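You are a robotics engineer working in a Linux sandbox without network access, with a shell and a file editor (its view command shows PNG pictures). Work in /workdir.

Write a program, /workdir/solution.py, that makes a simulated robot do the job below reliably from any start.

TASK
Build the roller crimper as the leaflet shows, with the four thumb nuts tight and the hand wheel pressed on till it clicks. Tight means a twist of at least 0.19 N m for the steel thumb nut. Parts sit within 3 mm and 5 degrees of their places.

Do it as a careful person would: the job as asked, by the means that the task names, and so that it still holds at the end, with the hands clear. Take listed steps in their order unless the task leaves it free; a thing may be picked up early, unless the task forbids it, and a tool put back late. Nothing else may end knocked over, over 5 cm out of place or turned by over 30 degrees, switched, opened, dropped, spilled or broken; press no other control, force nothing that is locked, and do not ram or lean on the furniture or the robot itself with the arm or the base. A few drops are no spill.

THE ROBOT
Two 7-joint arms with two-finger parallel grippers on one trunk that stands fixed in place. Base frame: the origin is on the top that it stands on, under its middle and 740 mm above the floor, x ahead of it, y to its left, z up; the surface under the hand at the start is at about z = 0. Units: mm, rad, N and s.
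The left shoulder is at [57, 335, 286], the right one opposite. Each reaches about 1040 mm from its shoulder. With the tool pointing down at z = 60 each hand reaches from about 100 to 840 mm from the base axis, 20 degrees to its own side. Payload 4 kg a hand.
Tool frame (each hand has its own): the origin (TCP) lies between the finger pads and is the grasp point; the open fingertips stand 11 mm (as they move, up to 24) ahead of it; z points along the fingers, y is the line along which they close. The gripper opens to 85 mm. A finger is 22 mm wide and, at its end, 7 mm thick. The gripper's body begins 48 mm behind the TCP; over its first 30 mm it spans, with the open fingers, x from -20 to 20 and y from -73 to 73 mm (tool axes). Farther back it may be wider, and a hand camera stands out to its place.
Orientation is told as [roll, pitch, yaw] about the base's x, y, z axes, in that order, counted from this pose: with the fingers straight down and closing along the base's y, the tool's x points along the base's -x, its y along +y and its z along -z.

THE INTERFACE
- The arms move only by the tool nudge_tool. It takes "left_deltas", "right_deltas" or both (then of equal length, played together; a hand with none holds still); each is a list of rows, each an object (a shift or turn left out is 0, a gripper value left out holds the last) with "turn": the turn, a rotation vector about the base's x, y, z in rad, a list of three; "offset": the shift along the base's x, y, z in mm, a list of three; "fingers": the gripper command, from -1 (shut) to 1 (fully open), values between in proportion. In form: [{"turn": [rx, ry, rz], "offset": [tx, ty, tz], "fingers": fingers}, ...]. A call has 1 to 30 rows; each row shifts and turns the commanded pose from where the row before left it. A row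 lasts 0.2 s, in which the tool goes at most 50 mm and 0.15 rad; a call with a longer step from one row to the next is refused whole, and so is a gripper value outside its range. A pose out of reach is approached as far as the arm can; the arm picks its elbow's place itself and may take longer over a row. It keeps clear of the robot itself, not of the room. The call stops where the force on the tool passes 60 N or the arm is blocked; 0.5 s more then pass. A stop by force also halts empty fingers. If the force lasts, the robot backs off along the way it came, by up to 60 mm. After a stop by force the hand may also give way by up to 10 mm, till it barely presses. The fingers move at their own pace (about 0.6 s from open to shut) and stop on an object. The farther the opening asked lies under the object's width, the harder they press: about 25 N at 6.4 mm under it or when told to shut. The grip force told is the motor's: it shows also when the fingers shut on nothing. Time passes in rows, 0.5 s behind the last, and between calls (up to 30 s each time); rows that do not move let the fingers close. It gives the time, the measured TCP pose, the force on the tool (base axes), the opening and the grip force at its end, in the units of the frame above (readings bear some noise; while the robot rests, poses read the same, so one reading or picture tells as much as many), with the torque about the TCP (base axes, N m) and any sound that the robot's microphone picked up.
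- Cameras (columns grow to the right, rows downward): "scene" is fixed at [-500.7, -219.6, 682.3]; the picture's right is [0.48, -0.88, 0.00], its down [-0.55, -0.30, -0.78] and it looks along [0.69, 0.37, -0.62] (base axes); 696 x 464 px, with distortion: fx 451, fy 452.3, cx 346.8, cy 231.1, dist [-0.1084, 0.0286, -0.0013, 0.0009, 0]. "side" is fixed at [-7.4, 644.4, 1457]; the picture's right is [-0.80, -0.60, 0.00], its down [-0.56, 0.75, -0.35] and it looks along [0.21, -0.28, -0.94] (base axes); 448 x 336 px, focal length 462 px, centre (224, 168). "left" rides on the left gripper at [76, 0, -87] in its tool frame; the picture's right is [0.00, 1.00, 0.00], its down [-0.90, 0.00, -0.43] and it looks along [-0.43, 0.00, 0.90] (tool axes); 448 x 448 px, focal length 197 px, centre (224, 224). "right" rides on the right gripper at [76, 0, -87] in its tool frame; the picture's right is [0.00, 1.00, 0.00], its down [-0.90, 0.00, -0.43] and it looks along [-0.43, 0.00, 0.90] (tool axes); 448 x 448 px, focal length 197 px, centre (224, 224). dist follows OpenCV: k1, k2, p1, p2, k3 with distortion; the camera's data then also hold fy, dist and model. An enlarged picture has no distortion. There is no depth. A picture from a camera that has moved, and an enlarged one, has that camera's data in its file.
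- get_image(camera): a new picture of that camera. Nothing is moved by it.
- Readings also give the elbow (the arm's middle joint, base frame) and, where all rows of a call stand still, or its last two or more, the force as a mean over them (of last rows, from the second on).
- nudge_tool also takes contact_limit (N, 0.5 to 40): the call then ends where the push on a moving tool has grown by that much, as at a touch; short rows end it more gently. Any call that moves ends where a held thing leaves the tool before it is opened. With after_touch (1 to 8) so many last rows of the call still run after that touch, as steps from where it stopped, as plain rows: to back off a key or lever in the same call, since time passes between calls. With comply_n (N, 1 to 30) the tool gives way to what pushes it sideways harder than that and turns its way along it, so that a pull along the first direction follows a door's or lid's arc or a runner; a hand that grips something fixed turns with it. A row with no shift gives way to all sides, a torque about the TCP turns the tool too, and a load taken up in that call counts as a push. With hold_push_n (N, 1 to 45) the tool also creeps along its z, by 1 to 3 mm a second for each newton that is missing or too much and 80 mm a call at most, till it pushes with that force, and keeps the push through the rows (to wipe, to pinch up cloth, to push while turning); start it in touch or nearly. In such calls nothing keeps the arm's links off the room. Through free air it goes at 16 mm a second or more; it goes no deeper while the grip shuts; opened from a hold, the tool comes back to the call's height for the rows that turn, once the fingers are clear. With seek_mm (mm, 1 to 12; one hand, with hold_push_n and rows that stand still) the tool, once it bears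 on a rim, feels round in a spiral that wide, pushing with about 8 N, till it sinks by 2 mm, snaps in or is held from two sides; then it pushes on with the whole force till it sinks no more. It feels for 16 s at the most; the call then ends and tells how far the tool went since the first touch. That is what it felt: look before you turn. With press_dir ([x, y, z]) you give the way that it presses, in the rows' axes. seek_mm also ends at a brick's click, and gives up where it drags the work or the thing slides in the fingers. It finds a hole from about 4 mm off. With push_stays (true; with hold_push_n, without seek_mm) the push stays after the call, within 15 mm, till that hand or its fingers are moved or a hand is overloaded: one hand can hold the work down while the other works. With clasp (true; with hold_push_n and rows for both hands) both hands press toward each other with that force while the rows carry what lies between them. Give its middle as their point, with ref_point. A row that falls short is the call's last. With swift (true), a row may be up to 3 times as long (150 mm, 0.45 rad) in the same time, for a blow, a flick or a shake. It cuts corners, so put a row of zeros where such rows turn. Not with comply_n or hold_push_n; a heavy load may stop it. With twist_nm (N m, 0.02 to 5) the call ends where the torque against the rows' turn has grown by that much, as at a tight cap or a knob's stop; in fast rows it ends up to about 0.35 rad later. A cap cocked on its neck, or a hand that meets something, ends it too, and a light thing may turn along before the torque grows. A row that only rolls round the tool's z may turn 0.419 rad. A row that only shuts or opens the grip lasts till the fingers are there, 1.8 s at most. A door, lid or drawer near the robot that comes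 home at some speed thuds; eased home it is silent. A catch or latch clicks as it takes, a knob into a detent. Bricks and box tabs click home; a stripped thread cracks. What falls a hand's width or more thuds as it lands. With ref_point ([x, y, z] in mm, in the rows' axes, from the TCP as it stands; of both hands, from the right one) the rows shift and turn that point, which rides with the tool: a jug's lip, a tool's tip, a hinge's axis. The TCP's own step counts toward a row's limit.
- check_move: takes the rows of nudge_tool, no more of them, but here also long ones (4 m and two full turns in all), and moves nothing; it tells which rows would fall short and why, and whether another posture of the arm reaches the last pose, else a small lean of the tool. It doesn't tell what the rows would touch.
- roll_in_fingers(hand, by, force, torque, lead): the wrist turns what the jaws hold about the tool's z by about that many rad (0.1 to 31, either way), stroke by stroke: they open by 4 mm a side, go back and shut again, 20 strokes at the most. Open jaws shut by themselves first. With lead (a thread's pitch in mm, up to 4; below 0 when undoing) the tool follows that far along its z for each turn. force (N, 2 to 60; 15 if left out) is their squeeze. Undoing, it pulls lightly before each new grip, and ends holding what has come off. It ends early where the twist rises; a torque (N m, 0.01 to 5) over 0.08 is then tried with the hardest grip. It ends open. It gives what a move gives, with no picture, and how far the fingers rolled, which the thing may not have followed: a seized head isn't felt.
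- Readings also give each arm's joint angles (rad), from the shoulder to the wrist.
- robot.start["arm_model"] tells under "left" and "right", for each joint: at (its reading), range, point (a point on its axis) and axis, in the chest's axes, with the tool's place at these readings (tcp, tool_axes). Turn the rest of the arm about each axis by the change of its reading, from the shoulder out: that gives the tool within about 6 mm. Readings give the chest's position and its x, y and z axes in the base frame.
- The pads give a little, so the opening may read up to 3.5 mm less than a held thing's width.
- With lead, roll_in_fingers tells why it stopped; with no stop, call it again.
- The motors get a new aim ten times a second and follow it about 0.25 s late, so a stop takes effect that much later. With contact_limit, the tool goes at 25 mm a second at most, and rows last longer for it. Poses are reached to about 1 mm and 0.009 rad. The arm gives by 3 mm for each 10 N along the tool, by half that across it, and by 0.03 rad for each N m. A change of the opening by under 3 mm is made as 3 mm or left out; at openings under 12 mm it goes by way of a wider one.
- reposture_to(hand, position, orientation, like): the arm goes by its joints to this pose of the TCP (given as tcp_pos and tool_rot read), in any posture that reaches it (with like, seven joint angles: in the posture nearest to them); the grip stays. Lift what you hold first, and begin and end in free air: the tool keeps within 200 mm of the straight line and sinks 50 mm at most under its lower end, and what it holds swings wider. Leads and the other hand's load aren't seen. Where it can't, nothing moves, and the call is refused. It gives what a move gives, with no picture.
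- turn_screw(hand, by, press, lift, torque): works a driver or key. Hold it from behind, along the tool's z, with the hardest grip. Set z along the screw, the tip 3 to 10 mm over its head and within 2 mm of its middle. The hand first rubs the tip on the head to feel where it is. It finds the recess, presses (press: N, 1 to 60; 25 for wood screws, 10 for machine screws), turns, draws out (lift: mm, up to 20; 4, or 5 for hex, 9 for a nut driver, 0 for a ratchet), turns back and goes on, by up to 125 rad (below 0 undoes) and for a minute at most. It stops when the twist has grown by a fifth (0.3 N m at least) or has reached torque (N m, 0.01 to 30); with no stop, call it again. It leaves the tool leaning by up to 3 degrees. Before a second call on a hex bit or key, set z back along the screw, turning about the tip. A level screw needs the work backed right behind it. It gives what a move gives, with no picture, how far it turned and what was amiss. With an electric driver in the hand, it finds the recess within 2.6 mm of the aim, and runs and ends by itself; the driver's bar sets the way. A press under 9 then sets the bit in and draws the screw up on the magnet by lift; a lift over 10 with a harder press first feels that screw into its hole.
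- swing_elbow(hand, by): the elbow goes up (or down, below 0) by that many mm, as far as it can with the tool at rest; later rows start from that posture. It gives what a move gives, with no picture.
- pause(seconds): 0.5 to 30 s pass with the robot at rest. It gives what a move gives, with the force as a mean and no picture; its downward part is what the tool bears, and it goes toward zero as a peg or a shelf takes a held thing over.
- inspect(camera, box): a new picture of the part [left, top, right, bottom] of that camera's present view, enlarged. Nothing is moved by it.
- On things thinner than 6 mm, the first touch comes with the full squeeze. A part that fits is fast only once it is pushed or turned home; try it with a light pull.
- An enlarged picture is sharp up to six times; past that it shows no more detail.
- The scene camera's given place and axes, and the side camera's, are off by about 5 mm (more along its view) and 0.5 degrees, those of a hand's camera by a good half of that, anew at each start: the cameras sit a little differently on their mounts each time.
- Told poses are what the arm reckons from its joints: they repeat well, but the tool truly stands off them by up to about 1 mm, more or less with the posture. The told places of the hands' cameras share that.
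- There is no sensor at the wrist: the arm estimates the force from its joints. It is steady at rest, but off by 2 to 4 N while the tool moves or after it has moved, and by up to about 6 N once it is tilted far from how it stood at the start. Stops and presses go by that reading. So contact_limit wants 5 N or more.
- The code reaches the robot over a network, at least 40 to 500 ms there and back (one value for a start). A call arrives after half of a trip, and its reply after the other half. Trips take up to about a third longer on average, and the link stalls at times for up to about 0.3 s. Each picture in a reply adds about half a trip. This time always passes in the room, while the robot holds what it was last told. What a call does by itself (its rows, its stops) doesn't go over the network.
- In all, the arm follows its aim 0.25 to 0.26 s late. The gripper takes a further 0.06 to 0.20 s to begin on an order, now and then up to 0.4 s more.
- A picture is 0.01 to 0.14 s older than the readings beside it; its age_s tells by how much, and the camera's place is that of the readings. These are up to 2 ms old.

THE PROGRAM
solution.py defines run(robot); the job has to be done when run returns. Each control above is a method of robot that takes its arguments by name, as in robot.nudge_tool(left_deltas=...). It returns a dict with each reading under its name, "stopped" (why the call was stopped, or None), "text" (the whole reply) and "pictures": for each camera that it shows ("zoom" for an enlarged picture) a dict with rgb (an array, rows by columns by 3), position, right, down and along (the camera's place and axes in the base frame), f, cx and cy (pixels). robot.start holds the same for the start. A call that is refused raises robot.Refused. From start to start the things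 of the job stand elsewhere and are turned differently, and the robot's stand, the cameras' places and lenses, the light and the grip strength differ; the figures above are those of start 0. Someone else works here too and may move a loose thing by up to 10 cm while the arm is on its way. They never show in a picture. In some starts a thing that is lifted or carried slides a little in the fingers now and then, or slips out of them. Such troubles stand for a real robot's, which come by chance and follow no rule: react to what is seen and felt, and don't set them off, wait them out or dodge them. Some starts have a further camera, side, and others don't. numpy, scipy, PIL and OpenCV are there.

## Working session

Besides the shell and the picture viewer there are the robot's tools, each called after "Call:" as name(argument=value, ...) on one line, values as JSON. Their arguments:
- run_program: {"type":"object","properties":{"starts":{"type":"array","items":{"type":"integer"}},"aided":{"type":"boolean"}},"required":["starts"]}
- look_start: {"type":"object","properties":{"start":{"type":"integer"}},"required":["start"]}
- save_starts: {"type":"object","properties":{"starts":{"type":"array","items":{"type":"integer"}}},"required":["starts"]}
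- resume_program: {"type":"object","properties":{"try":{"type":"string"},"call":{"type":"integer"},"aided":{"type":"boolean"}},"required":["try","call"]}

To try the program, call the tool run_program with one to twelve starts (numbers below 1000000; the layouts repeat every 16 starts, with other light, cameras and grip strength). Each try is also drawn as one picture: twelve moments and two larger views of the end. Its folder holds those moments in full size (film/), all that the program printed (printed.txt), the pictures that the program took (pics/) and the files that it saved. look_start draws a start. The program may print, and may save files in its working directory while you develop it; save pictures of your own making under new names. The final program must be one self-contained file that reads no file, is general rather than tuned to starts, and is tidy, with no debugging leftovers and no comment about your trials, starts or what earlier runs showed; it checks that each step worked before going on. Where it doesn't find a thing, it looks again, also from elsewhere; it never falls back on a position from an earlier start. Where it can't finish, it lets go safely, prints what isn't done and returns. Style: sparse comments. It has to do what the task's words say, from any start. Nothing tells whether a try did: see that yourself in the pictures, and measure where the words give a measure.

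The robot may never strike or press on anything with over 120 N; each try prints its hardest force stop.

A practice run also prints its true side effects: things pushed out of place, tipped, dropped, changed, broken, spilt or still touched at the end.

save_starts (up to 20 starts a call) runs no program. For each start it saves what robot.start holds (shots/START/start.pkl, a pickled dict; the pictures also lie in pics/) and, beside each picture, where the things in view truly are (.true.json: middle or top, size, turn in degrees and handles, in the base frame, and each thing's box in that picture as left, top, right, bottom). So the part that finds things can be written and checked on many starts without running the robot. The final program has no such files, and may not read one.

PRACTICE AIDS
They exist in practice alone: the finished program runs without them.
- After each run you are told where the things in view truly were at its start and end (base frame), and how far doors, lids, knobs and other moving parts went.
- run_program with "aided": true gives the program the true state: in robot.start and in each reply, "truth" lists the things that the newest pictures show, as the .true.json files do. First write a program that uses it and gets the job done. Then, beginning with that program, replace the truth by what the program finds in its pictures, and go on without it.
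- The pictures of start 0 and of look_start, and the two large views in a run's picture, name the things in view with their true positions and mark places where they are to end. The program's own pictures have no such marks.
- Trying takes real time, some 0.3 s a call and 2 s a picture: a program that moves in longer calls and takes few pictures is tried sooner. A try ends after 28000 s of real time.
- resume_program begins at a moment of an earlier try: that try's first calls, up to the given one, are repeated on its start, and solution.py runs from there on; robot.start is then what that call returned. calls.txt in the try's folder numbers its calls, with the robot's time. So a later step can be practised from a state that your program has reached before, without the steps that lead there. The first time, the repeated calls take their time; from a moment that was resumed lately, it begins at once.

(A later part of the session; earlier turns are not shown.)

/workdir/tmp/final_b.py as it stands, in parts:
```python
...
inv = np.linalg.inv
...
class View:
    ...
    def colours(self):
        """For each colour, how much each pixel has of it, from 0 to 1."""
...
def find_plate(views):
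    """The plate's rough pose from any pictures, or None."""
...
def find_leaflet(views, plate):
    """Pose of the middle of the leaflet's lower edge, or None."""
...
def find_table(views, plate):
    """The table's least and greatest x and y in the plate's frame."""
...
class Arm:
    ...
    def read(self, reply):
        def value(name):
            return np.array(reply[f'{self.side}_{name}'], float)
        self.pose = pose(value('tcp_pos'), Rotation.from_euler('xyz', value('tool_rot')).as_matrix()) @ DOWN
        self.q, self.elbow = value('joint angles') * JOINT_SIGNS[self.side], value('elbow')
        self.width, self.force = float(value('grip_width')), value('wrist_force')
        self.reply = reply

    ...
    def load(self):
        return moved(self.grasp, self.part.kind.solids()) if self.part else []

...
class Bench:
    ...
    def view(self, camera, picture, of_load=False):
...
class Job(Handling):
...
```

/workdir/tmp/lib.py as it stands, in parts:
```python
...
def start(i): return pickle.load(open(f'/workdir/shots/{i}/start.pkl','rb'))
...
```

Call:
run_program(starts=[204,205,206,207,208,209,210,211,212,213,214,215])

```text
start 204: the program ran to its end; ended at 1975 s after 498 calls; force stops 0; side effects: none; picture: runs/046_start204/film.png
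truly, at the start (base frame, mm): lower bearing block middle [178.0, 109.0, 13.0], turned 24.0 degrees; lower bearing block middle [469.0, -39.0, 13.0], turned 65.0 degrees; plain roller middle [384.0, 353.0, 23.0], turned -92.0 degrees; double bearing block middle [462.0, -99.0, 15.0], turned -72.0 degrees; double bearing block middle [106.0, -133.0, 15.0], turned 77.0 degrees; drive roller middle [358.0, 405.0, 23.0], turned -90.0 degrees; bearing cap middle [607.0, -235.0, 14.0], turned 93.0 degrees; bearing cap middle [253.0, -207.0, 14.0], turned 140.0 degrees; spring bush middle [361.0, -196.0, 8.0], turned -178.0 degrees; spring bush middle [315.0, -321.0, 8.0], turned -160.0 degrees; spring bush middle [205.0, -283.0, 8.0], turned -130.0 degrees; spring bush middle [272.0, -53.0, 8.0], turned 156.0 degrees; feed table middle [450.0, 501.0, 20.0], turned 14.0 degrees; depth stop middle [261.0, 595.0, 26.0], turned -10.0 degrees; steel thumb nut middle [262.0, -296.0, 7.0], turned -124.0 degrees; steel thumb nut middle [198.0, 3.0, 7.0], turned -11.0 degrees
truly, at the end (base frame, mm): lower bearing block middle [368.0, 27.0, 23.0], turned -90.0 degrees; lower bearing block middle [368.0, 272.0, 23.0], turned 90.0 degrees; plain roller middle [368.0, 150.0, 36.0], turned 0.0 degrees; double bearing block middle [368.0, 27.0, 51.0], turned -90.0 degrees; double bearing block middle [367.0, 272.0, 51.0], turned 90.0 degrees; drive roller middle [368.0, 140.0, 66.0], turned -180.0 degrees; bearing cap middle [368.0, 28.0, 80.0], turned 90.0 degrees; bearing cap middle [368.0, 272.0, 80.0], turned -90.0 degrees; spring bush middle [392.0, 272.0, 102.0], turned -114.0 degrees; spring bush middle [343.0, 272.0, 102.0], turned -10.0 degrees; spring bush middle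 [393.0, 28.0, 102.0], turned -142.0 degrees; spring bush middle [343.0, 28.0, 102.0], turned 165.0 degrees; feed table middle [313.0, 150.0, 30.0], turned -90.0 degrees; depth stop middle [413.0, 150.0, 36.0], turned -90.0 degrees; steel thumb nut middle [343.0, 28.0, 117.0], turned -112.0 degrees; steel thumb nut middle [393.0, 272.0, 117.0], turned 15.0 degrees
Trying again: the plain roller slipped out of the fingers.
Trying again: the drive roller could not be picked up where it lay.
Trying again: the spring bush could not be picked up where it lay.
The roller crimper is built.

start 205: the program ran to its end; ended at 2137 s after 594 calls; force stops 0; side effects: none; picture: runs/046_start205/film.png
truly, at the start (base frame, mm): lower bearing block middle [165.0, 293.0, 13.0], turned 150.0 degrees; lower bearing block middle [233.0, 5.0, 13.0], turned -114.0 degrees; plain roller middle [333.0, 414.0, 23.0], turned -90.0 degrees; double bearing block middle [247.0, -178.0, 15.0], turned -146.0 degrees; double bearing block middle [181.0, 91.0, 15.0], turned -116.0 degrees; drive roller middle [249.0, 491.0, 23.0], turned -97.0 degrees; bearing cap middle [15.0, -109.0, 14.0], turned 58.0 degrees; bearing cap middle [95.0, -145.0, 14.0], turned -43.0 degrees; spring bush middle [367.0, -91.0, 8.0], turned 33.0 degrees; spring bush middle [353.0, -47.0, 8.0], turned -68.0 degrees; spring bush middle [421.0, 54.0, 8.0], turned 144.0 degrees; spring bush middle [382.0, -299.0, 8.0], turned 34.0 degrees; feed table middle [175.0, 572.0, 20.0], turned 178.0 degrees; depth stop middle [440.0, 626.0, 26.0], turned 161.0 degrees; steel thumb nut middle [414.0, -226.0, 7.0], turned -179.0 degrees; steel thumb nut middle [360.0, 1.0, 7.0], turned 117.0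 degrees
truly, at the end (base frame, mm): lower bearing block middle [317.0, 323.0, 23.0], turned -90.0 degrees; lower bearing block middle [318.0, 78.0, 23.0], turned -90.0 degrees; plain roller middle [317.0, 201.0, 36.0], turned -180.0 degrees; double bearing block middle [318.0, 78.0, 51.0], turned -90.0 degrees; double bearing block middle [317.0, 323.0, 51.0], turned -90.0 degrees; drive roller middle [317.0, 190.0, 66.0], turned -180.0 degrees; bearing cap middle [318.0, 79.0, 80.0], turned 90.0 degrees; bearing cap middle [317.0, 322.0, 80.0], turned -90.0 degrees; spring bush middle [341.0, 322.0, 102.0], turned 83.0 degrees; spring bush middle [343.0, 79.0, 102.0], turned -57.0 degrees; spring bush middle [293.0, 79.0, 102.0], turned 165.0 degrees; spring bush middle [292.0, 322.0, 102.0], turned 133.0 degrees; feed table middle [264.0, 200.0, 30.0], turned -90.0 degrees; depth stop middle [363.0, 201.0, 36.0], turned 90.0 degrees; steel thumb nut middle [342.0, 322.0, 117.0], turned 179.0 degrees; steel thumb nut middle [343.0, 78.0, 117.0], turned 103.0 degrees
Trying again: the lower bearing block slipped out of the fingers.
Trying again: the plain roller slipped out of the fingers.
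Trying again: the double bearing block could not be picked up where it lay.
Trying again: the spring bush slipped out of the fingers.
Trying again: the thumb nut slipped out of the fingers.
Trying again: the feed table slipped out of the fingers.
The roller crimper is built.

start 206: the program ran to its end; ended at 2361 s after 684 calls; force stops 0; side effects: none; picture: runs/046_start206/film.png
truly, at the start (base frame, mm): lower bearing block middle [478.0, -264.0, 13.0], turned 94.0 degrees; lower bearing block middle [240.0, 184.0, 13.0], turned 102.0 degrees; plain roller middle [362.0, 361.0, 23.0], turned -91.0 degrees; double bearing block middle [399.0, -373.0, 15.0], turned 138.0 degrees; double bearing block middle [430.0, -200.0, 15.0], turned -81.0 degrees; drive roller middle [397.0, 425.0, 23.0], turned -88.0 degrees; bearing cap middle [533.0, -182.0, 14.0], turned -141.0 degrees; bearing cap middle [80.0, -220.0, 14.0], turned -2.0 degrees; spring bush middle [490.0, -91.0, 8.0], turned 90.0 degrees; spring bush middle [194.0, 119.0, 8.0], turned -30.0 degrees; spring bush middle [484.0, 222.0, 8.0], turned -18.0 degrees; spring bush middle [373.0, -112.0, 8.0], turned 121.0 degrees; feed table middle [394.0, 504.0, 20.0], turned -2.0 degrees; depth stop middle [219.0, 583.0, 26.0], turned 72.0 degrees; steel thumb nut middle [367.0, -38.0, 7.0], turned 104.0 degrees; steel thumb nut middle [316.0, -113.0, 7.0], turned 41.0 degrees
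truly, at the end (base frame, mm): lower bearing block middle [363.0, 270.0, 23.0], turned 91.0 degrees; lower bearing block middle [368.0, 25.0, 23.0], turned 91.0 degrees; plain roller middle [366.0, 170.0, 38.0], turned -180.0 degrees; double bearing block middle [189.0, 6.0, 15.0], turned -30.0 degrees; double bearing block middle [369.0, 26.0, 51.0], turned -89.0 degrees; drive roller middle [397.0, 425.0, 23.0], turned -88.0 degrees; bearing cap middle [533.0, -182.0, 14.0], turned -141.0 degrees; bearing cap middle [80.0, -220.0, 14.0], turned -2.0 degrees; spring bush middle [490.0, -91.0, 8.0], turned 90.0 degrees; spring bush middle [194.0, 119.0, 8.0], turned -30.0 degrees; spring bush middle [484.0, 222.0, 8.0], turned -18.0 degrees; spring bush middle [373.0, -112.0, 8.0], turned 121.0 degrees; feed table middle [394.0, 504.0, 20.0], turned -2.0 degrees; depth stop middle [219.0, 583.0, 26.0], turned 72.0 degrees; steel thumb nut middle [367.0, -38.0, 7.0], turned 104.0 degrees; steel thumb nut middle [316.0, -113.0, 7.0], turned 41.0 degrees
Trying again: the plain roller does not go on.
Trying again: the double bearing block does not go on.
Trying again: the double bearing block does not go on.
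Trying again: the double bearing block does not go on.
Trying again: the double bearing block does not go on.
Trying again: the double bearing block does not go on.
Trying again: the double bearing block does not go on.
Trying again: the double bearing block does not go on.
Trying again: the double bearing block does not go on.
Trying again: the double bearing block slipped out of the fingers.
Trying again: the double bearing block does not go on.
Trying again: the double bearing block does not go on.
Trying again: the double bearing block does not go on.
Trying again: the double bearing block does not go on.
Stopped: the double bearing block could not be fitted. Not fitted: double bearing block, drive roller, bearing cap, spring bush, thumb nut, hand wheel, feed table, depth stop.

start 207: the program ran to its end; ended at 1742 s after 447 calls; force stops 0; side effects: none; picture: runs/046_start207/film.png
truly, at the start (base frame, mm): lower bearing block middle [424.0, -125.0, 13.0], turned -82.0 degrees; lower bearing block middle [633.0, -90.0, 13.0], turned -93.0 degrees; plain roller middle [333.0, 334.0, 23.0], turned -91.0 degrees; double bearing block middle [516.0, -120.0, 15.0], turned 53.0 degrees; double bearing block middle [221.0, 154.0, 15.0], turned 2.0 degrees; drive roller middle [449.0, 439.0, 23.0], turned -89.0 degrees; bearing cap middle [431.0, -43.0, 14.0], turned -44.0 degrees; bearing cap middle [374.0, -303.0, 14.0], turned -104.0 degrees; spring bush middle [273.0, -33.0, 8.0], turned 166.0 degrees; spring bush middle [449.0, -202.0, 8.0], turned 74.0 degrees; spring bush middle [488.0, -29.0, 8.0], turned 165.0 degrees; spring bush middle [491.0, 77.0, 8.0], turned 159.0 degrees; feed table middle [380.0, 506.0, 20.0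], turned 3.0 degrees; depth stop middle [473.0, 572.0, 26.0], turned 6.0 degrees; steel thumb nut middle [272.0, -167.0, 7.0], turned 37.0 degrees; steel thumb nut middle [138.0, 107.0, 7.0], turned -8.0 degrees
truly, at the end (base frame, mm): lower bearing block middle [367.0, 27.0, 23.0], turned -90.0 degrees; lower bearing block middle [367.0, 273.0, 23.0], turned 90.0 degrees; plain roller middle [367.0, 150.0, 36.0], turned 0.0 degrees; double bearing block middle [368.0, 273.0, 51.0], turned 90.0 degrees; double bearing block middle [366.0, 27.0, 51.0], turned -90.0 degrees; drive roller middle [367.0, 140.0, 66.0], turned 180.0 degrees; bearing cap middle [367.0, 28.0, 80.0], turned -90.0 degrees; bearing cap middle [368.0, 272.0, 80.0], turned -90.0 degrees; spring bush middle [392.0, 272.0, 102.0], turned -144.0 degrees; spring bush middle [343.0, 272.0, 102.0], turned 125.0 degrees; spring bush middle [392.0, 28.0, 102.0], turned 171.0 degrees; spring bush middle [342.0, 28.0, 102.0], turned 168.0 degrees; feed table middle [314.0, 150.0, 30.0], turned -90.0 degrees; depth stop middle [413.0, 150.0, 36.0], turned -90.0 degrees; steel thumb nut middle [393.0, 272.0, 117.0], turned 64.0 degrees; steel thumb nut middle [343.0, 272.0, 117.0], turned -39.0 degrees
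The roller crimper is built.

start 208: the program ran to its end; ended at 1638 s after 484 calls; force stops 0; side effects: none; picture: runs/046_start208/film.png
truly, at the start (base frame, mm): lower bearing block middle [84.0, 67.0, 13.0], turned 91.0 degrees; lower bearing block middle [289.0, -310.0, 13.0], turned -86.0 degrees; plain roller middle [482.0, 266.0, 23.0], turned -135.0 degrees; double bearing block middle [210.0, -29.0, 15.0], turned -49.0 degrees; double bearing block middle [181.0, 153.0, 15.0], turned 70.0 degrees; drive roller middle [585.0, 280.0, 23.0], turned -133.0 degrees; bearing cap middle [484.0, 67.0, 14.0], turned 143.0 degrees; bearing cap middle [56.0, -150.0, 14.0], turned -1.0 degrees; spring bush middle [22.0, 163.0, 8.0], turned -7.0 degrees; spring bush middle [37.0, -245.0, 8.0], turned 126.0 degrees; spring bush middle [-53.0, -183.0, 8.0], turned -48.0 degrees; spring bush middle [95.0, -37.0, 8.0], turned -28.0 degrees; feed table middle [475.0, 500.0, 20.0], turned -133.0 degrees; depth stop middle [732.0, 396.0, 26.0], turned 54.0 degrees; steel thumb nut middle [-96.0, 0.0, 7.0], turned -41.0 degrees; steel thumb nut middle [-72.0, 105.0, 7.0], turned -161.0 degrees
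truly, at the end (base frame, mm): lower bearing block middle [452.0, 216.0, 23.0], turned -135.0 degrees; lower bearing block middle [279.0, 42.0, 23.0], turned 45.0 degrees; plain roller middle [365.0, 129.0, 36.0], turned -45.0 degrees; double bearing block middle [280.0, 42.0, 51.0], turned 45.0 degrees; double bearing block middle [452.0, 216.0, 51.0], turned 45.0 degrees; drive roller middle [359.0, 122.0, 66.0], turned 135.0 degrees; bearing cap middle [280.0, 43.0, 80.0], turned -135.0 degrees; bearing cap middle [452.0, 215.0, 80.0], turned 45.0 degrees; spring bush middle [297.0, 25.0, 102.0], turned 37.0 degrees; spring bush middle [262.0, 60.0, 102.0], turned -63.0 degrees; feed table middle [475.0, 500.0, 20.0], turned -133.0 degrees; depth stop middle [732.0, 396.0, 26.0], turned 54.0 degrees; steel thumb nut middle [159.0, -62.0, 7.0], turned 49.0 degrees; steel thumb nut middle [298.0, 25.0, 117.0], turned 176.0 degrees; steel thumb nut middle [434.0, 233.0, 117.0], turned -128.0 degrees; steel thumb nut middle [262.0, 60.0, 117.0], turned -130.0 degrees
Trying again: the lower bearing block slipped out of the fingers.
Trying again: the double bearing block could not be picked up where it lay.
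Trying again: the thumb nut could not be picked up where it lay.
Trying again: the left arm was held up on its way.
Trying again: the left arm was held up on its way.
Trying again: the left arm was held up on its way.
Trying again: the left arm was held up on its way.
Trying again: the left arm was held up on its way.
Trying again: the left arm was held up on its way.
Trying again: the left arm was held up on its way.
Trying again: the left arm was held up on its way.
Trying again: the left arm was held up on its way.
Trying again: the left arm was held up on its way.
Trying again: the left arm was held up on its way.
Trying again: the left arm was held up on its way.
Trying again: the left arm was held up on its way.
Trying again: the left arm was held up on its way.
Trying again: the left arm was held up on its way.
Trying again: the left arm was held up on its way.
Trying again: the left arm was held up on its way.
Trying again: the left arm was held up on its way.
Trying again: the left arm was held up on its way.
Trying again: the left arm was held up on its way.
Trying again: the left arm was held up on its way.
Trying again: the left arm was held up on its way.
Stopped: the thumb nut could not be fitted. Not fitted: thumb nut, hand wheel, feed table, depth stop.
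While finishing: the left arm was held up on its way.

start 209: the program ran to its end; ended at 1674 s after 444 calls; force stops 0; side effects: none; picture: runs/046_start209/film.png
truly, at the start (base frame, mm): lower bearing block middle [493.0, 192.0, 13.0], turned -171.0 degrees; lower bearing block middle [487.0, -26.0, 13.0], turned -2.0 degrees; plain roller middle [364.0, 346.0, 23.0], turned -86.0 degrees; double bearing block middle [160.0, -135.0, 15.0], turned 165.0 degrees; double bearing block middle [173.0, 96.0, 15.0], turned 105.0 degrees; drive roller middle [432.0, 420.0, 23.0], turned -87.0 degrees; bearing cap middle [95.0, -236.0, 14.0], turned 163.0 degrees; bearing cap middle [412.0, -176.0, 14.0], turned 1.0 degrees; spring bush middle [410.0, -81.0, 8.0], turned 32.0 degrees; spring bush middle [221.0, -267.0, 8.0], turned 122.0 degrees; spring bush middle [491.0, 61.0, 8.0], turned 50.0 degrees; spring bush middle [508.0, -356.0, 8.0], turned 9.0 degrees; feed table middle [349.0, 525.0, 20.0], turned 179.0 degrees; depth stop middle [487.0, 658.0, 26.0], turned 18.0 degrees; steel thumb nut middle [310.0, -255.0, 7.0], turned 159.0 degrees; steel thumb nut middle [432.0, -382.0, 7.0], turned -37.0 degrees
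truly, at the end (base frame, mm): lower bearing block middle [368.0, 27.0, 23.0], turned 90.0 degrees; lower bearing block middle [368.0, 272.0, 23.0], turned 90.0 degrees; plain roller middle [368.0, 150.0, 36.0], turned 180.0 degrees; double bearing block middle [368.0, 272.0, 51.0], turned -90.0 degrees; double bearing block middle [367.0, 27.0, 51.0], turned 90.0 degrees; drive roller middle [368.0, 139.0, 66.0], turned -180.0 degrees; bearing cap middle [367.0, 28.0, 80.0], turned 90.0 degrees; bearing cap middle [367.0, 272.0, 80.0], turned 90.0 degrees; spring bush middle [392.0, 272.0, 102.0], turned 61.0 degrees; spring bush middle [343.0, 271.0, 102.0], turned -165.0 degrees; spring bush middle [393.0, 28.0, 102.0], turned 39.0 degrees; spring bush middle [343.0, 28.0, 102.0], turned 59.0 degrees; feed table middle [313.0, 149.0, 30.0], turned 90.0 degrees; depth stop middle [413.0, 150.0, 36.0], turned -90.0 degrees; steel thumb nut middle [393.0, 272.0, 117.0], turned -170.0 degrees; steel thumb nut middle [343.0, 28.0, 117.0], turned 14.0 degrees
The roller crimper is built.

start 210: the program ran to its end; ended at 1946 s after 468 calls; force stops 0; side effects: none; picture: runs/046_start210/film.png
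truly, at the start (base frame, mm): lower bearing block middle [180.0, -86.0, 13.0], turned -49.0 degrees; lower bearing block middle [494.0, -191.0, 13.0], turned -61.0 degrees; plain roller middle [296.0, 334.0, 23.0], turned -86.0 degrees; double bearing block middle [242.0, -327.0, 15.0], turned 70.0 degrees; double bearing block middle [486.0, -20.0, 15.0], turned -151.0 degrees; drive roller middle [380.0, 420.0, 23.0], turned -87.0 degrees; bearing cap middle [352.0, -284.0, 14.0], turned 62.0 degrees; bearing cap middle [543.0, -265.0, 14.0], turned -32.0 degrees; spring bush middle [437.0, -122.0, 8.0], turned -145.0 degrees; spring bush middle [230.0, 49.0, 8.0], turned 64.0 degrees; spring bush middle [484.0, -134.0, 8.0], turned -153.0 degrees; spring bush middle [196.0, -177.0, 8.0], turned 37.0 degrees; feed table middle [366.0, 491.0, 20.0], turned -1.0 degrees; depth stop middle [383.0, 648.0, 26.0], turned -70.0 degrees; steel thumb nut middle [111.0, -170.0, 7.0], turned 0.0 degrees; steel thumb nut middle [246.0, -103.0, 7.0], turned 30.0 degrees
truly, at the end (base frame, mm): lower bearing block middle [367.0, 273.0, 23.0], turned 90.0 degrees; lower bearing block middle [367.0, 28.0, 23.0], turned -90.0 degrees; plain roller middle [367.0, 151.0, 36.0], turned 0.0 degrees; double bearing block middle [368.0, 28.0, 51.0], turned 90.0 degrees; double bearing block middle [366.0, 273.0, 51.0], turned -90.0 degrees; drive roller middle [367.0, 140.0, 66.0], turned -180.0 degrees; bearing cap middle [367.0, 273.0, 80.0], turned 90.0 degrees; bearing cap middle [368.0, 29.0, 80.0], turned -90.0 degrees; spring bush middle [341.0, 272.0, 102.0], turned -115.0 degrees; spring bush middle [391.0, 272.0, 102.0], turned 112.0 degrees; spring bush middle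 [393.0, 28.0, 102.0], turned -146.0 degrees; spring bush middle [342.0, 28.0, 102.0], turned 68.0 degrees; feed table middle [313.0, 150.0, 30.0], turned -90.0 degrees; depth stop middle [413.0, 150.0, 36.0], turned 90.0 degrees; steel thumb nut middle [342.0, 272.0, 117.0], turned -37.0 degrees; steel thumb nut middle [392.0, 273.0, 117.0], turned 48.0 degrees
The roller crimper is built.

start 211: the program ran to its end; ended at 137 s after 46 calls; force stops 1, the hardest at 60 N; side effects: none; picture: runs/046_start211/film.png
truly, at the start (base frame, mm): lower bearing block middle [163.0, -280.0, 13.0], turned 25.0 degrees; lower bearing block middle [113.0, -30.0, 13.0], turned -93.0 degrees; plain roller middle [266.0, 344.0, 23.0], turned -98.0 degrees; double bearing block middle [105.0, 144.0, 15.0], turned -138.0 degrees; double bearing block middle [386.0, -286.0, 15.0], turned -32.0 degrees; drive roller middle [318.0, 417.0, 23.0], turned -93.0 degrees; bearing cap middle [133.0, -181.0, 14.0], turned -69.0 degrees; bearing cap middle [544.0, -116.0, 14.0], turned -123.0 degrees; spring bush middle [291.0, -79.0, 8.0], turned 105.0 degrees; spring bush middle [245.0, -69.0, 8.0], turned -33.0 degrees; spring bush middle [60.0, -260.0, 8.0], turned -76.0 degrees; spring bush middle [460.0, -164.0, 8.0], turned 16.0 degrees; feed table middle [211.0, 633.0, 20.0], turned -177.0 degrees; depth stop middle [113.0, 496.0, 26.0], turned -2.0 degrees; steel thumb nut middle [36.0, -177.0, 7.0], turned 112.0 degrees; steel thumb nut middle [342.0, -65.0, 7.0], turned -98.0 degrees
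truly, at the end (base frame, mm): lower bearing block middle [163.0, -280.0, 13.0], turned 25.0 degrees; lower bearing block middle [113.0, -30.0, 13.0], turned -93.0 degrees; plain roller middle [266.0, 344.0, 23.0], turned -98.0 degrees; double bearing block middle [105.0, 144.0, 15.0], turned -138.0 degrees; double bearing block middle [386.0, -286.0, 15.0], turned -32.0 degrees; drive roller middle [318.0, 417.0, 23.0], turned -93.0 degrees; bearing cap middle [133.0, -181.0, 14.0], turned -69.0 degrees; bearing cap middle [544.0, -116.0, 14.0], turned -123.0 degrees; spring bush middle [291.0, -79.0, 8.0], turned 105.0 degrees; spring bush middle [245.0, -69.0, 8.0], turned -33.0 degrees; spring bush middle [60.0, -260.0, 8.0], turned -76.0 degrees; spring bush middle [460.0, -164.0, 8.0], turned 16.0 degrees; feed table middle [211.0, 633.0, 20.0], turned -177.0 degrees; depth stop middle [113.0, 496.0, 26.0], turned -2.0 degrees; steel thumb nut middle [36.0, -177.0, 7.0], turned 112.0 degrees; steel thumb nut middle [342.0, -65.0, 7.0], turned -98.0 degrees
Stopped: the right arm was held up on its way. Not fitted: lower bearing block, plain roller, double bearing block, drive roller, bearing cap, spring bush, thumb nut, hand wheel, feed table, depth stop.

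start 212: the program ran to its end; ended at 1549 s after 426 calls; force stops 0; side effects: none; picture: runs/046_start212/film.png
truly, at the start (base frame, mm): lower bearing block middle [132.0, -208.0, 13.0], turned -21.0 degrees; lower bearing block middle [196.0, 63.0, 13.0], turned 57.0 degrees; plain roller middle [377.0, 340.0, 23.0], turned -90.0 degrees; double bearing block middle [548.0, -314.0, 15.0], turned 39.0 degrees; double bearing block middle [582.0, -186.0, 15.0], turned -47.0 degrees; drive roller middle [422.0, 434.0, 23.0], turned -88.0 degrees; bearing cap middle [483.0, -231.0, 14.0], turned -178.0 degrees; bearing cap middle [189.0, -59.0, 14.0], turned 50.0 degrees; spring bush middle [496.0, 106.0, 8.0], turned -47.0 degrees; spring bush middle [345.0, -154.0, 8.0], turned 69.0 degrees; spring bush middle [165.0, -306.0, 8.0], turned -150.0 degrees; spring bush middle [299.0, -96.0, 8.0], turned 161.0 degrees; feed table middle [368.0, 492.0, 20.0], turned 0.0 degrees; depth stop middle [351.0, 598.0, 26.0], turned -18.0 degrees; steel thumb nut middle [376.0, -43.0, 7.0], turned -153.0 degrees; steel thumb nut middle [243.0, -147.0, 7.0], turned 136.0 degrees
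truly, at the end (base frame, mm): lower bearing block middle [367.0, 273.0, 23.0], turned 90.0 degrees; lower bearing block middle [367.0, 28.0, 23.0], turned -90.0 degrees; plain roller middle [367.0, 150.0, 36.0], turned 180.0 degrees; double bearing block middle [367.0, 273.0, 51.0], turned 90.0 degrees; double bearing block middle [367.0, 28.0, 51.0], turned -90.0 degrees; drive roller middle [367.0, 140.0, 66.0], turned 180.0 degrees; bearing cap middle [367.0, 29.0, 80.0], turned 90.0 degrees; bearing cap middle [367.0, 272.0, 80.0], turned 90.0 degrees; spring bush middle [342.0, 29.0, 102.0], turned -37.0 degrees; spring bush middle [391.0, 272.0, 102.0], turned 119.0 degrees; spring bush middle [342.0, 272.0, 102.0], turned -140.0 degrees; spring bush middle [392.0, 29.0, 102.0], turned 169.0 degrees; feed table middle [313.0, 149.0, 30.0], turned -90.0 degrees; depth stop middle [413.0, 150.0, 36.0], turned -90.0 degrees; steel thumb nut middle [392.0, 272.0, 117.0], turned -138.0 degrees; steel thumb nut middle [342.0, 28.0, 117.0], turned 134.0 degrees
The roller crimper is built.

start 213: the program ran to its end; ended at 1777 s after 452 calls; force stops 0; side effects: none; picture: runs/046_start213/film.png
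truly, at the start (base frame, mm): lower bearing block middle [379.0, -390.0, 13.0], turned 11.0 degrees; lower bearing block middle [334.0, -283.0, 13.0], turned 160.0 degrees; plain roller middle [372.0, 334.0, 23.0], turned -93.0 degrees; double bearing block middle [206.0, -332.0, 15.0], turned -83.0 degrees; double bearing block middle [514.0, -276.0, 15.0], turned 68.0 degrees; drive roller middle [364.0, 437.0, 23.0], turned -91.0 degrees; bearing cap middle [212.0, -92.0, 14.0], turned -96.0 degrees; bearing cap middle [637.0, -128.0, 14.0], turned -29.0 degrees; spring bush middle [487.0, 93.0, 8.0], turned 14.0 degrees; spring bush middle [426.0, -98.0, 8.0], turned -167.0 degrees; spring bush middle [461.0, -72.0, 8.0], turned 76.0 degrees; spring bush middle [248.0, -226.0, 8.0], turned 108.0 degrees; feed table middle [368.0, 492.0, 20.0], turned 0.0 degrees; depth stop middle [392.0, 624.0, 26.0], turned 114.0 degrees; steel thumb nut middle [240.0, 54.0, 7.0], turned 174.0 degrees; steel thumb nut middle [370.0, -149.0, 7.0], turned 148.0 degrees
truly, at the end (base frame, mm): lower bearing block middle [368.0, 27.0, 23.0], turned 90.0 degrees; lower bearing block middle [368.0, 272.0, 23.0], turned -90.0 degrees; plain roller middle [368.0, 150.0, 36.0], turned 180.0 degrees; double bearing block middle [368.0, 272.0, 51.0], turned -90.0 degrees; double bearing block middle [368.0, 27.0, 51.0], turned 90.0 degrees; drive roller middle [368.0, 140.0, 66.0], turned 180.0 degrees; bearing cap middle [368.0, 272.0, 80.0], turned -90.0 degrees; bearing cap middle [368.0, 28.0, 80.0], turned 90.0 degrees; spring bush middle [342.0, 28.0, 102.0], turned 26.0 degrees; spring bush middle [393.0, 272.0, 102.0], turned -136.0 degrees; spring bush middle [343.0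, 272.0, 102.0], turned 107.0 degrees; spring bush middle [393.0, 28.0, 102.0], turned 141.0 degrees; feed table middle [314.0, 150.0, 30.0], turned -90.0 degrees; depth stop middle [413.0, 150.0, 36.0], turned -90.0 degrees; steel thumb nut middle [393.0, 272.0, 117.0], turned -164.0 degrees; steel thumb nut middle [392.0, 28.0, 117.0], turned 133.0 degrees
Trying again: the spring bush could not be picked up where it lay.
The roller crimper is built.

start 214: the program ran to its end; ended at 1724 s after 480 calls; force stops 0; side effects: none; picture: runs/046_start214/film.png
truly, at the start (base frame, mm): lower bearing block middle [92.0, 139.0, 13.0], turned -82.0 degrees; lower bearing block middle [185.0, 238.0, 13.0], turned 39.0 degrees; plain roller middle [479.0, 305.0, 23.0], turned -137.0 degrees; double bearing block middle [106.0, -172.0, 15.0], turned 96.0 degrees; double bearing block middle [158.0, -44.0, 15.0], turned 130.0 degrees; drive roller middle [597.0, 274.0, 23.0], turned -139.0 degrees; bearing cap middle [-118.0, -45.0, 14.0], turned 31.0 degrees; bearing cap middle [301.0, -257.0, 14.0], turned 67.0 degrees; spring bush middle [275.0, -31.0, 8.0], turned -99.0 degrees; spring bush middle [252.0, -288.0, 8.0], turned -41.0 degrees; spring bush middle [255.0, -199.0, 8.0], turned -140.0 degrees; spring bush middle [372.0, -19.0, 8.0], turned -81.0 degrees; feed table middle [591.0, 371.0, 20.0], turned -42.0 degrees; depth stop middle [724.0, 399.0, 26.0], turned -107.0 degrees; steel thumb nut middle [4.0, 173.0, 7.0], turned 156.0 degrees; steel thumb nut middle [83.0, -92.0, 7.0], turned -174.0 degrees
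truly, at the end (base frame, mm): lower bearing block middle [280.0, 42.0, 23.0], turned 45.0 degrees; lower bearing block middle [453.0, 215.0, 23.0], turned -135.0 degrees; plain roller middle [367.0, 129.0, 36.0], turned -45.0 degrees; double bearing block middle [453.0, 216.0, 51.0], turned 45.0 degrees; double bearing block middle [279.0, 42.0, 51.0], turned -135.0 degrees; drive roller middle [360.0, 122.0, 66.0], turned 135.0 degrees; bearing cap middle [453.0, 215.0, 80.0], turned -135.0 degrees; bearing cap middle [280.0, 43.0, 80.0], turned 45.0 degrees; spring bush middle [435.0, 233.0, 102.0], turned -33.0 degrees; spring bush middle [297.0, 25.0, 102.0], turned -17.0 degrees; spring bush middle [262.0, 60.0, 102.0], turned -116.0 degrees; spring bush middle [470.0, 198.0, 102.0], turned -57.0 degrees; feed table middle [328.0, 167.0, 30.0], turned 45.0 degrees; depth stop middle [398.0, 97.0, 36.0], turned -135.0 degrees; steel thumb nut middle [262.0, 60.0, 117.0], turned 30.0 degrees; steel thumb nut middle [470.0, 198.0, 117.0], turned -119.0 degrees
Trying again: the double bearing block slipped out of the fingers.
The roller crimper is built.

start 215: the program ran to its end; ended at 1876 s after 495 calls; force stops 0; side effects: none; picture: runs/046_start215/film.png
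truly, at the start (base frame, mm): lower bearing block middle [219.0, 0.0, 13.0], turned -171.0 degrees; lower bearing block middle [132.0, 245.0, 13.0], turned 138.0 degrees; plain roller middle [309.0, 393.0, 23.0], turned -90.0 degrees; double bearing block middle [440.0, 149.0, 15.0], turned 151.0 degrees; double bearing block middle [4.0, -113.0, 15.0], turned -152.0 degrees; drive roller middle [366.0, 460.0, 23.0], turned -93.0 degrees; bearing cap middle [174.0, -328.0, 14.0], turned -142.0 degrees; bearing cap middle [227.0, -96.0, 14.0], turned -19.0 degrees; spring bush middle [531.0, -59.0, 8.0], turned 161.0 degrees; spring bush middle [434.0, 346.0, 8.0], turned -32.0 degrees; spring bush middle [372.0, -72.0, 8.0], turned 175.0 degrees; spring bush middle [475.0, -80.0, 8.0], turned -10.0 degrees; feed table middle [343.0, 540.0, 20.0], turned -13.0 degrees; depth stop middle [336.0, 650.0, 26.0], turned -148.0 degrees; steel thumb nut middle [438.0, 73.0, 7.0], turned 95.0 degrees; steel thumb nut middle [234.0, -370.0, 7.0], turned 69.0 degrees
truly, at the end (base frame, mm): lower bearing block middle [317.0, 78.0, 23.0], turned -90.0 degrees; lower bearing block middle [317.0, 323.0, 23.0], turned 90.0 degrees; plain roller middle [317.0, 200.0, 36.0], turned -180.0 degrees; double bearing block middle [318.0, 78.0, 51.0], turned 90.0 degrees; double bearing block middle [318.0, 323.0, 51.0], turned -90.0 degrees; drive roller middle [317.0, 190.0, 66.0], turned -180.0 degrees; bearing cap middle [318.0, 322.0, 80.0], turned -90.0 degrees; bearing cap middle [318.0, 79.0, 80.0], turned 90.0 degrees; spring bush middle [292.0, 322.0, 102.0], turned 158.0 degrees; spring bush middle [342.0, 322.0, 102.0], turned -74.0 degrees; spring bush middle [343.0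, 79.0, 102.0], turned -176.0 degrees; spring bush middle [293.0, 78.0, 102.0], turned -21.0 degrees; feed table middle [264.0, 201.0, 30.0], turned -90.0 degrees; depth stop middle [363.0, 201.0, 36.0], turned 90.0 degrees; steel thumb nut middle [343.0, 78.0, 117.0], turned 80.0 degrees; steel thumb nut middle [342.0, 322.0, 117.0], turned 155.0 degrees
Trying again: the spring bush could not be picked up where it lay.
The roller crimper is built.
```

```bash
cd /workdir; cat tmp/cl.py; cut -c1-420 runs/046_start211/calls.txt | tail -32; ls runs/046_start211 runs/046_start211/pics
```

```text
import glob,os,sys
run,a,b=sys.argv[1],int(sys.argv[2]),int(sys.argv[3])
L=[l.split() for l in open(f'runs/{run}/calls.txt')]
short={'nudge_tool':'n','inspect':'I','get_image':'G','roll_in_fingers':'R','reposture_to':'P','swing_elbow':'S'}
s=''
for l in L:
    n=int(l[0])
    if a<=n<b:
        if n%20==0 or n==a: s+=f'\n{n:4d} t={l[1]:>7} '
        s+=short.get(l[3],'?')
print(s)
if len(sys.argv)>4:
    from PIL import Image, ImageDraw
    calls=[int(l[0]) for l in L if l[3] in('inspect','get_image')]
    P=sorted([p for p in glob.glob(f'runs/{run}/pics/*.png') if not os.path.basename(p).startswith('000')], key=lambda p:int(os.path.basename(p).split('_')[0]))
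    sel=[(c,p) for c,p in zip(calls,P) if a<=c<b]
    if sys.argv[4]=='z': sel=[x for x in sel if 'zoom' in x[1]]
    w=6; S=250
    W=Image.new('RGB',(w*S,((len(sel)+w-1)//w)*S))
    for i,(c,p) in enumerate(sel):
        im=Image.open(p).convert('RGB').resize((S,S)); ImageDraw.Draw(im).text((3,3),str(c),fill=(0,0,255)); W.paste(im,(i%w*S,i//w*S))
    W.save('tmp/a.png'); print(len(sel))
15 56.1 s nudge_tool
16 57.2 s swing_elbow
17 57.3 s inspect
18 61.7 s nudge_tool
19 64.2 s swing_elbow
20 64.4 s inspect
21 71.2 s nudge_tool
22 71.3 s get_image
23 75.3 s nudge_tool
24 75.4 s get_image
25 80.3 s nudge_tool
26 80.4 s get_image
27 86.7 s nudge_tool
28 86.8 s get_image
29 90.1 s nudge_tool
30 91.4 s swing_elbow
31 91.5 s get_image
32 96.9 s nudge_tool
33 98.8 s swing_elbow
34 98.9 s get_image
35 102.7 s nudge_tool
36 102.8 s get_image
37 106.5 s nudge_tool
38 106.6 s get_image
39 112.3 s nudge_tool
40 112.4 s get_image
41 120.9 s nudge_tool
42 124.1 s nudge_tool
43 124.2 s get_image
44 131.5 s nudge_tool
45 131.6 s get_image
46 136.9 s nudge_tool
runs/046_start211:
calls.txt
film
film.png
pics
printed.txt
solution.py

runs/046_start211/pics:
000_left.json
000_left.png
000_right.json
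000_right.png
000_scene.json
000_scene.png
000_side.json
000_side.png
009_zoom.json
009_zoom.png
011_zoom.json
011_zoom.png
014_zoom.json
014_zoom.png
020_zoom.json
020_zoom.png
024_zoom.json
024_zoom.png
028_zoom.json
028_zoom.png
031_right.json
031_right.png
033_left.json
033_left.png
036_right.json
036_right.png
039_left.json
039_left.png
042_right.json
042_right.png
046_right.json
046_right.png
049_left.json
049_left.png
051_left.json
051_left.png
054_left.json
054_left.png
058_right.json
058_right.png
061_right.json
061_right.png
```

View /workdir/runs/046_start211/film.png

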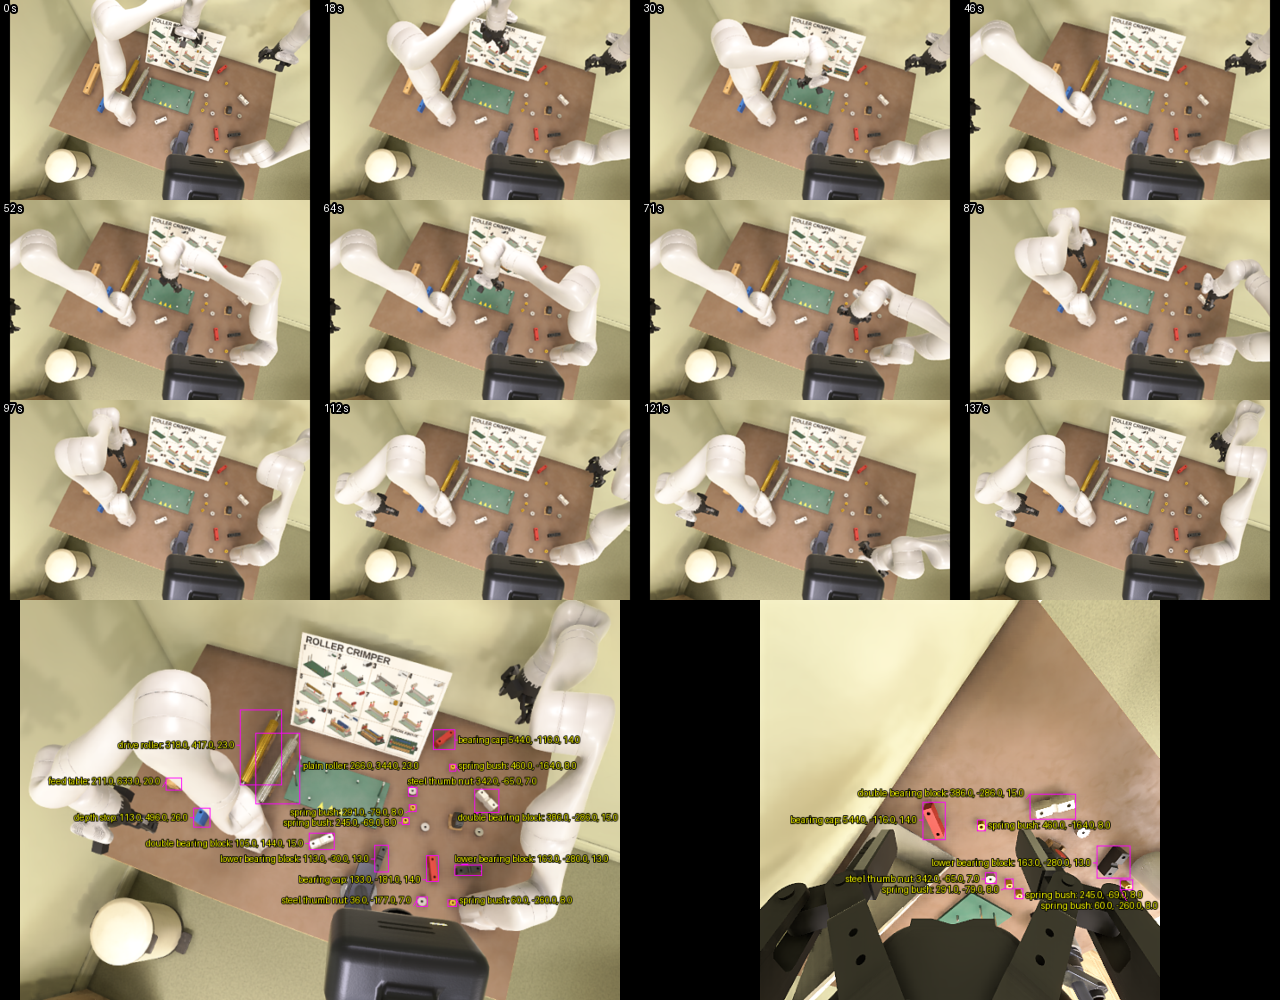

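Call:
save_starts(starts=[211,206,208])

```text
shots/211: start.pkl, pics/000_scene.true.json, pics/000_right.true.json, pics/000_left.true.json, pics/000_side.true.json
shots/206: start.pkl, pics/000_scene.true.json, pics/000_right.true.json, pics/000_left.true.json, pics/000_side.true.json
shots/208: start.pkl, pics/000_scene.true.json, pics/000_right.true.json, pics/000_left.true.json, pics/000_side.true.json
```

```bash
cd /workdir && cat runs/046_start211/pics/061_right.json | head -c 600; ls shots
```

```text
{"position": [47.4, 145.1, 317.2], "right": [0.9998, 0.02, 0.0003], "down": [0.018, -0.9036, 0.428], "along": [0.0088, -0.4279, -0.9037], "f": 196.6, "cx": 224.0, "cy": 224.0, "age_s": 0.081}0
1
10
11
12
13
14
15
16
17
18
19
2
20
206
208
21
211
22
23
24
25
26
27
28
29
3
30
31
32
33
34
35
4
5
6
7
8
9
```

```bash
cd /workdir && cat > tmp/t24.py <<'EOF'
import pickle, sys, types, glob
src = open('tmp/final_b.py' if len(sys.argv) < 2 else sys.argv[1]).read()
m = types.ModuleType('m'); sys.modules['m'] = m; exec(src, m.__dict__); globals().update(m.__dict__)
np.set_printoptions(suppress=True, precision=1, linewidth=170)
for n in sorted(int(p.split('/')[1]) for p in glob.glob('shots/*')):
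    st = pickle.load(open(f'shots/{n}/start.pkl','rb'))
    class R: start = st; Refused = Exception
    b = Job(R())
    views = [b.view(c, p) for c, p in st['pictures'].items()]
    plate = find_plate(views); leaf = None if plate is None else find_leaflet(views, plate)
    print(n, list(st['pictures']), None if plate is None else (plate[:2,3], find_table(views, plate).T.ravel()), None if leaf is None else (inv(plate) @ leaf)[:2,3])
EOF
python3 tmp/t24.py
```

```text
0 ['scene', 'right', 'left', 'side'] (array([366., 126.]), array([-630.,  620., -430.,  390.])) [ -3.9 168. ]
1 ['scene', 'right', 'left', 'side'] (array([370., 154.]), array([-660.,  630., -420.,  390.])) [ -4. 171.]
2 ['scene', 'right', 'left', 'side'] (array([370., 150.]), array([-670.,  630., -450.,  390.])) [  2.1 153.8]
3 ['scene', 'right', 'left', 'side'] (array([266., 150.]), array([-620.,  630., -420.,  390.])) [ -1. 173.]
4 ['scene', 'right', 'left', 'side'] (array([366., 150.]), array([-640.,  630., -430.,  390.])) [ -1. 168.]
5 ['scene', 'right', 'left', 'side'] (array([370., 154.]), array([-690.,  630., -420.,  400.])) [  2. 163.]
6 ['scene', 'right', 'left', 'side'] (array([366., 130.]), array([-640.,  630., -430.,  390.])) [ -7. 148.]
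7 ['scene', 'right', 'left', 'side'] (array([318., 202.]), array([-660.,  630., -440.,  390.])) [ -1. 168.]
8 ['scene', 'right', 'left', 'side'] (array([ 222., -102.]), array([-630.,  630., -440.,  400.])) [ -0.9 163.6]
9 ['scene', 'right', 'left', 'side'] (array([370., 150.]), array([-580.,  630., -420.,  390.])) [ -0.8 155.1]
10 ['scene', 'right', 'left', 'side'] (array([370., 150.]), array([-630.,  630., -420.,  390.])) [ -7. 166.]
11 ['scene', 'right', 'left', 'side'] (array([318., 194.]), array([-630.,  620., -430.,  380.])) [ 35. 159.]
12 ['scene', 'right', 'left', 'side'] (array([366., 150.]), array([-620.,  630., -430.,  390.])) [ -1. 168.]
13 ['scene', 'right', 'left', 'side'] (array([318., 198.]), array([-640.,  620., -420.,  390.])) [ 95. 164.]
14 ['scene', 'right', 'left', 'side'] (array([370., 150.]), array([-630.,  620., -430.,  380.])) [  5.1 156.9]
15 ['scene', 'right', 'left', 'side'] (array([366., 150.]), array([-620.,  630., -440.,  380.])) [-10.1 163.8]
16 ['scene', 'right', 'left', 'side'] (array([362., 130.]), array([-630.,  630., -440.,  390.])) [  1.8 168.8]
17 ['scene', 'right', 'left', 'side'] (array([366., 150.]), array([-660.,  630., -420.,  390.])) [  2. 171.]
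18 ['scene', 'right', 'left', 'side'] (array([366., 154.]), array([-640.,  630., -420.,  390.])) [  2. 166.]
19 ['scene', 'right', 'left', 'side'] (array([278., 150.]), array([-630.,  630., -430.,  390.])) [ -7.  159.4]
20 ['scene', 'right', 'left', 'side'] (array([370., 154.]), array([-630.,  630., -420.,  390.])) [  5. 168.]
21 ['scene', 'right', 'left', 'side'] (array([374., 150.]), array([-620.,  640., -430.,  400.])) [  5.  166.1]
22 ['scene', 'right', 'left', 'side'] (array([362., 126.]), array([-630.,  640., -430.,  380.])) [ -4. 149.]
23 ['scene', 'right', 'left', 'side'] (array([318., 198.]), array([-640.,  630., -440.,  380.])) [ -1. 166.]
24 ['scene', 'right', 'left', 'side'] (array([210., -98.]), array([-620.,  630., -440.,  400.])) [ -0.9 171.1]
25 ['scene', 'right', 'left', 'side'] (array([366., 154.]), array([-620.,  630., -420.,  390.])) [ -7.  158.9]
26 ['scene', 'right', 'left', 'side'] (array([370., 150.]), array([-620.,  630., -420.,  380.])) [  2. 164.]
27 ['scene', 'right', 'left', 'side'] (array([322., 202.]), array([-620.,  630., -430.,  380.])) [ 41. 161.]
28 ['scene', 'right', 'left', 'side'] (array([366., 150.]), array([-630.,  630., -420.,  380.])) [  2. 168.]
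29 ['scene', 'right', 'left', 'side'] (array([322., 202.]), array([-620.,  630., -440.,  390.])) [101. 166.]
30 ['scene', 'right', 'left', 'side'] (array([370., 146.]), array([-630.,  620., -430.,  380.])) [  2.1 156.8]
31 ['scene', 'right', 'left', 'side'] (array([374., 150.]), array([-620.,  630., -430.,  380.])) [-10.2 161.8]
32 ['scene', 'right', 'left', 'side'] (array([366., 130.]), array([-650.,  620., -520.,  390.])) [  2. 171.]
33 ['scene', 'right', 'left', 'side'] (array([366., 146.]), array([-630.,  620., -420.,  380.])) [ -4. 166.]
34 ['scene', 'right', 'left', 'side'] (array([370., 154.]), array([-630.,  630., -420.,  380.])) [ -0.8 162.9]
35 ['scene', 'right', 'left', 'side'] (array([270., 146.]), array([-620.,  630., -430.,  390.])) [ -4. 168.]
206 ['scene', 'right', 'left', 'side'] (array([370., 154.]), array([-630.,  630., -430.,  380.])) [  8.1 157. ]
208 ['scene', 'right', 'left', 'side'] (array([370., 130.]), array([-630.,  630., -430.,  390.])) [  2.2 169.8]
211 ['scene', 'right', 'left', 'side'] (array([274., 142.]), array([-620.,  700., -430.,  630.])) [-10.  165.8]
```

```bash
cd /workdir && cat > tmp/t25.py <<'EOF'
import pickle, sys, types, glob
src = open('tmp/final_b.py').read()
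m = types.ModuleType('m'); sys.modules['m'] = m; exec(src, m.__dict__); globals().update(m.__dict__)
rows = []
for n in (211,):
    st = pickle.load(open(f'shots/{n}/start.pkl','rb'))
    class R: start = st; Refused = Exception
    b = Job(R())
    views = [b.view(c, p) for c, p in st['pictures'].items()]
    rows += [np.hstack([cv2.resize(v.rgb.astype(np.uint8), (400, 330)) for v in views]), np.hstack([cv2.resize(np.dstack([255*v.colours['table']*v.clear]*3).astype(np.uint8), (400, 330)) for v in views])]
    print(b.tints)
cv2.imwrite('tmp/a.png', np.vstack(rows)[..., ::-1])
EOF
python3 tmp/t25.py
```

```text
{'scene': array([ 0.19912863, -0.21791267,  4.8441873 ], dtype=float32), 'right': array([ 0.14518213, -0.2809024 ,  4.983607  ], dtype=float32), 'left': array([ 0.22738981, -0.23841095,  4.912655  ], dtype=float32), 'side': array([ 0.23503828, -0.21357441,  4.919981  ], dtype=float32)}
```

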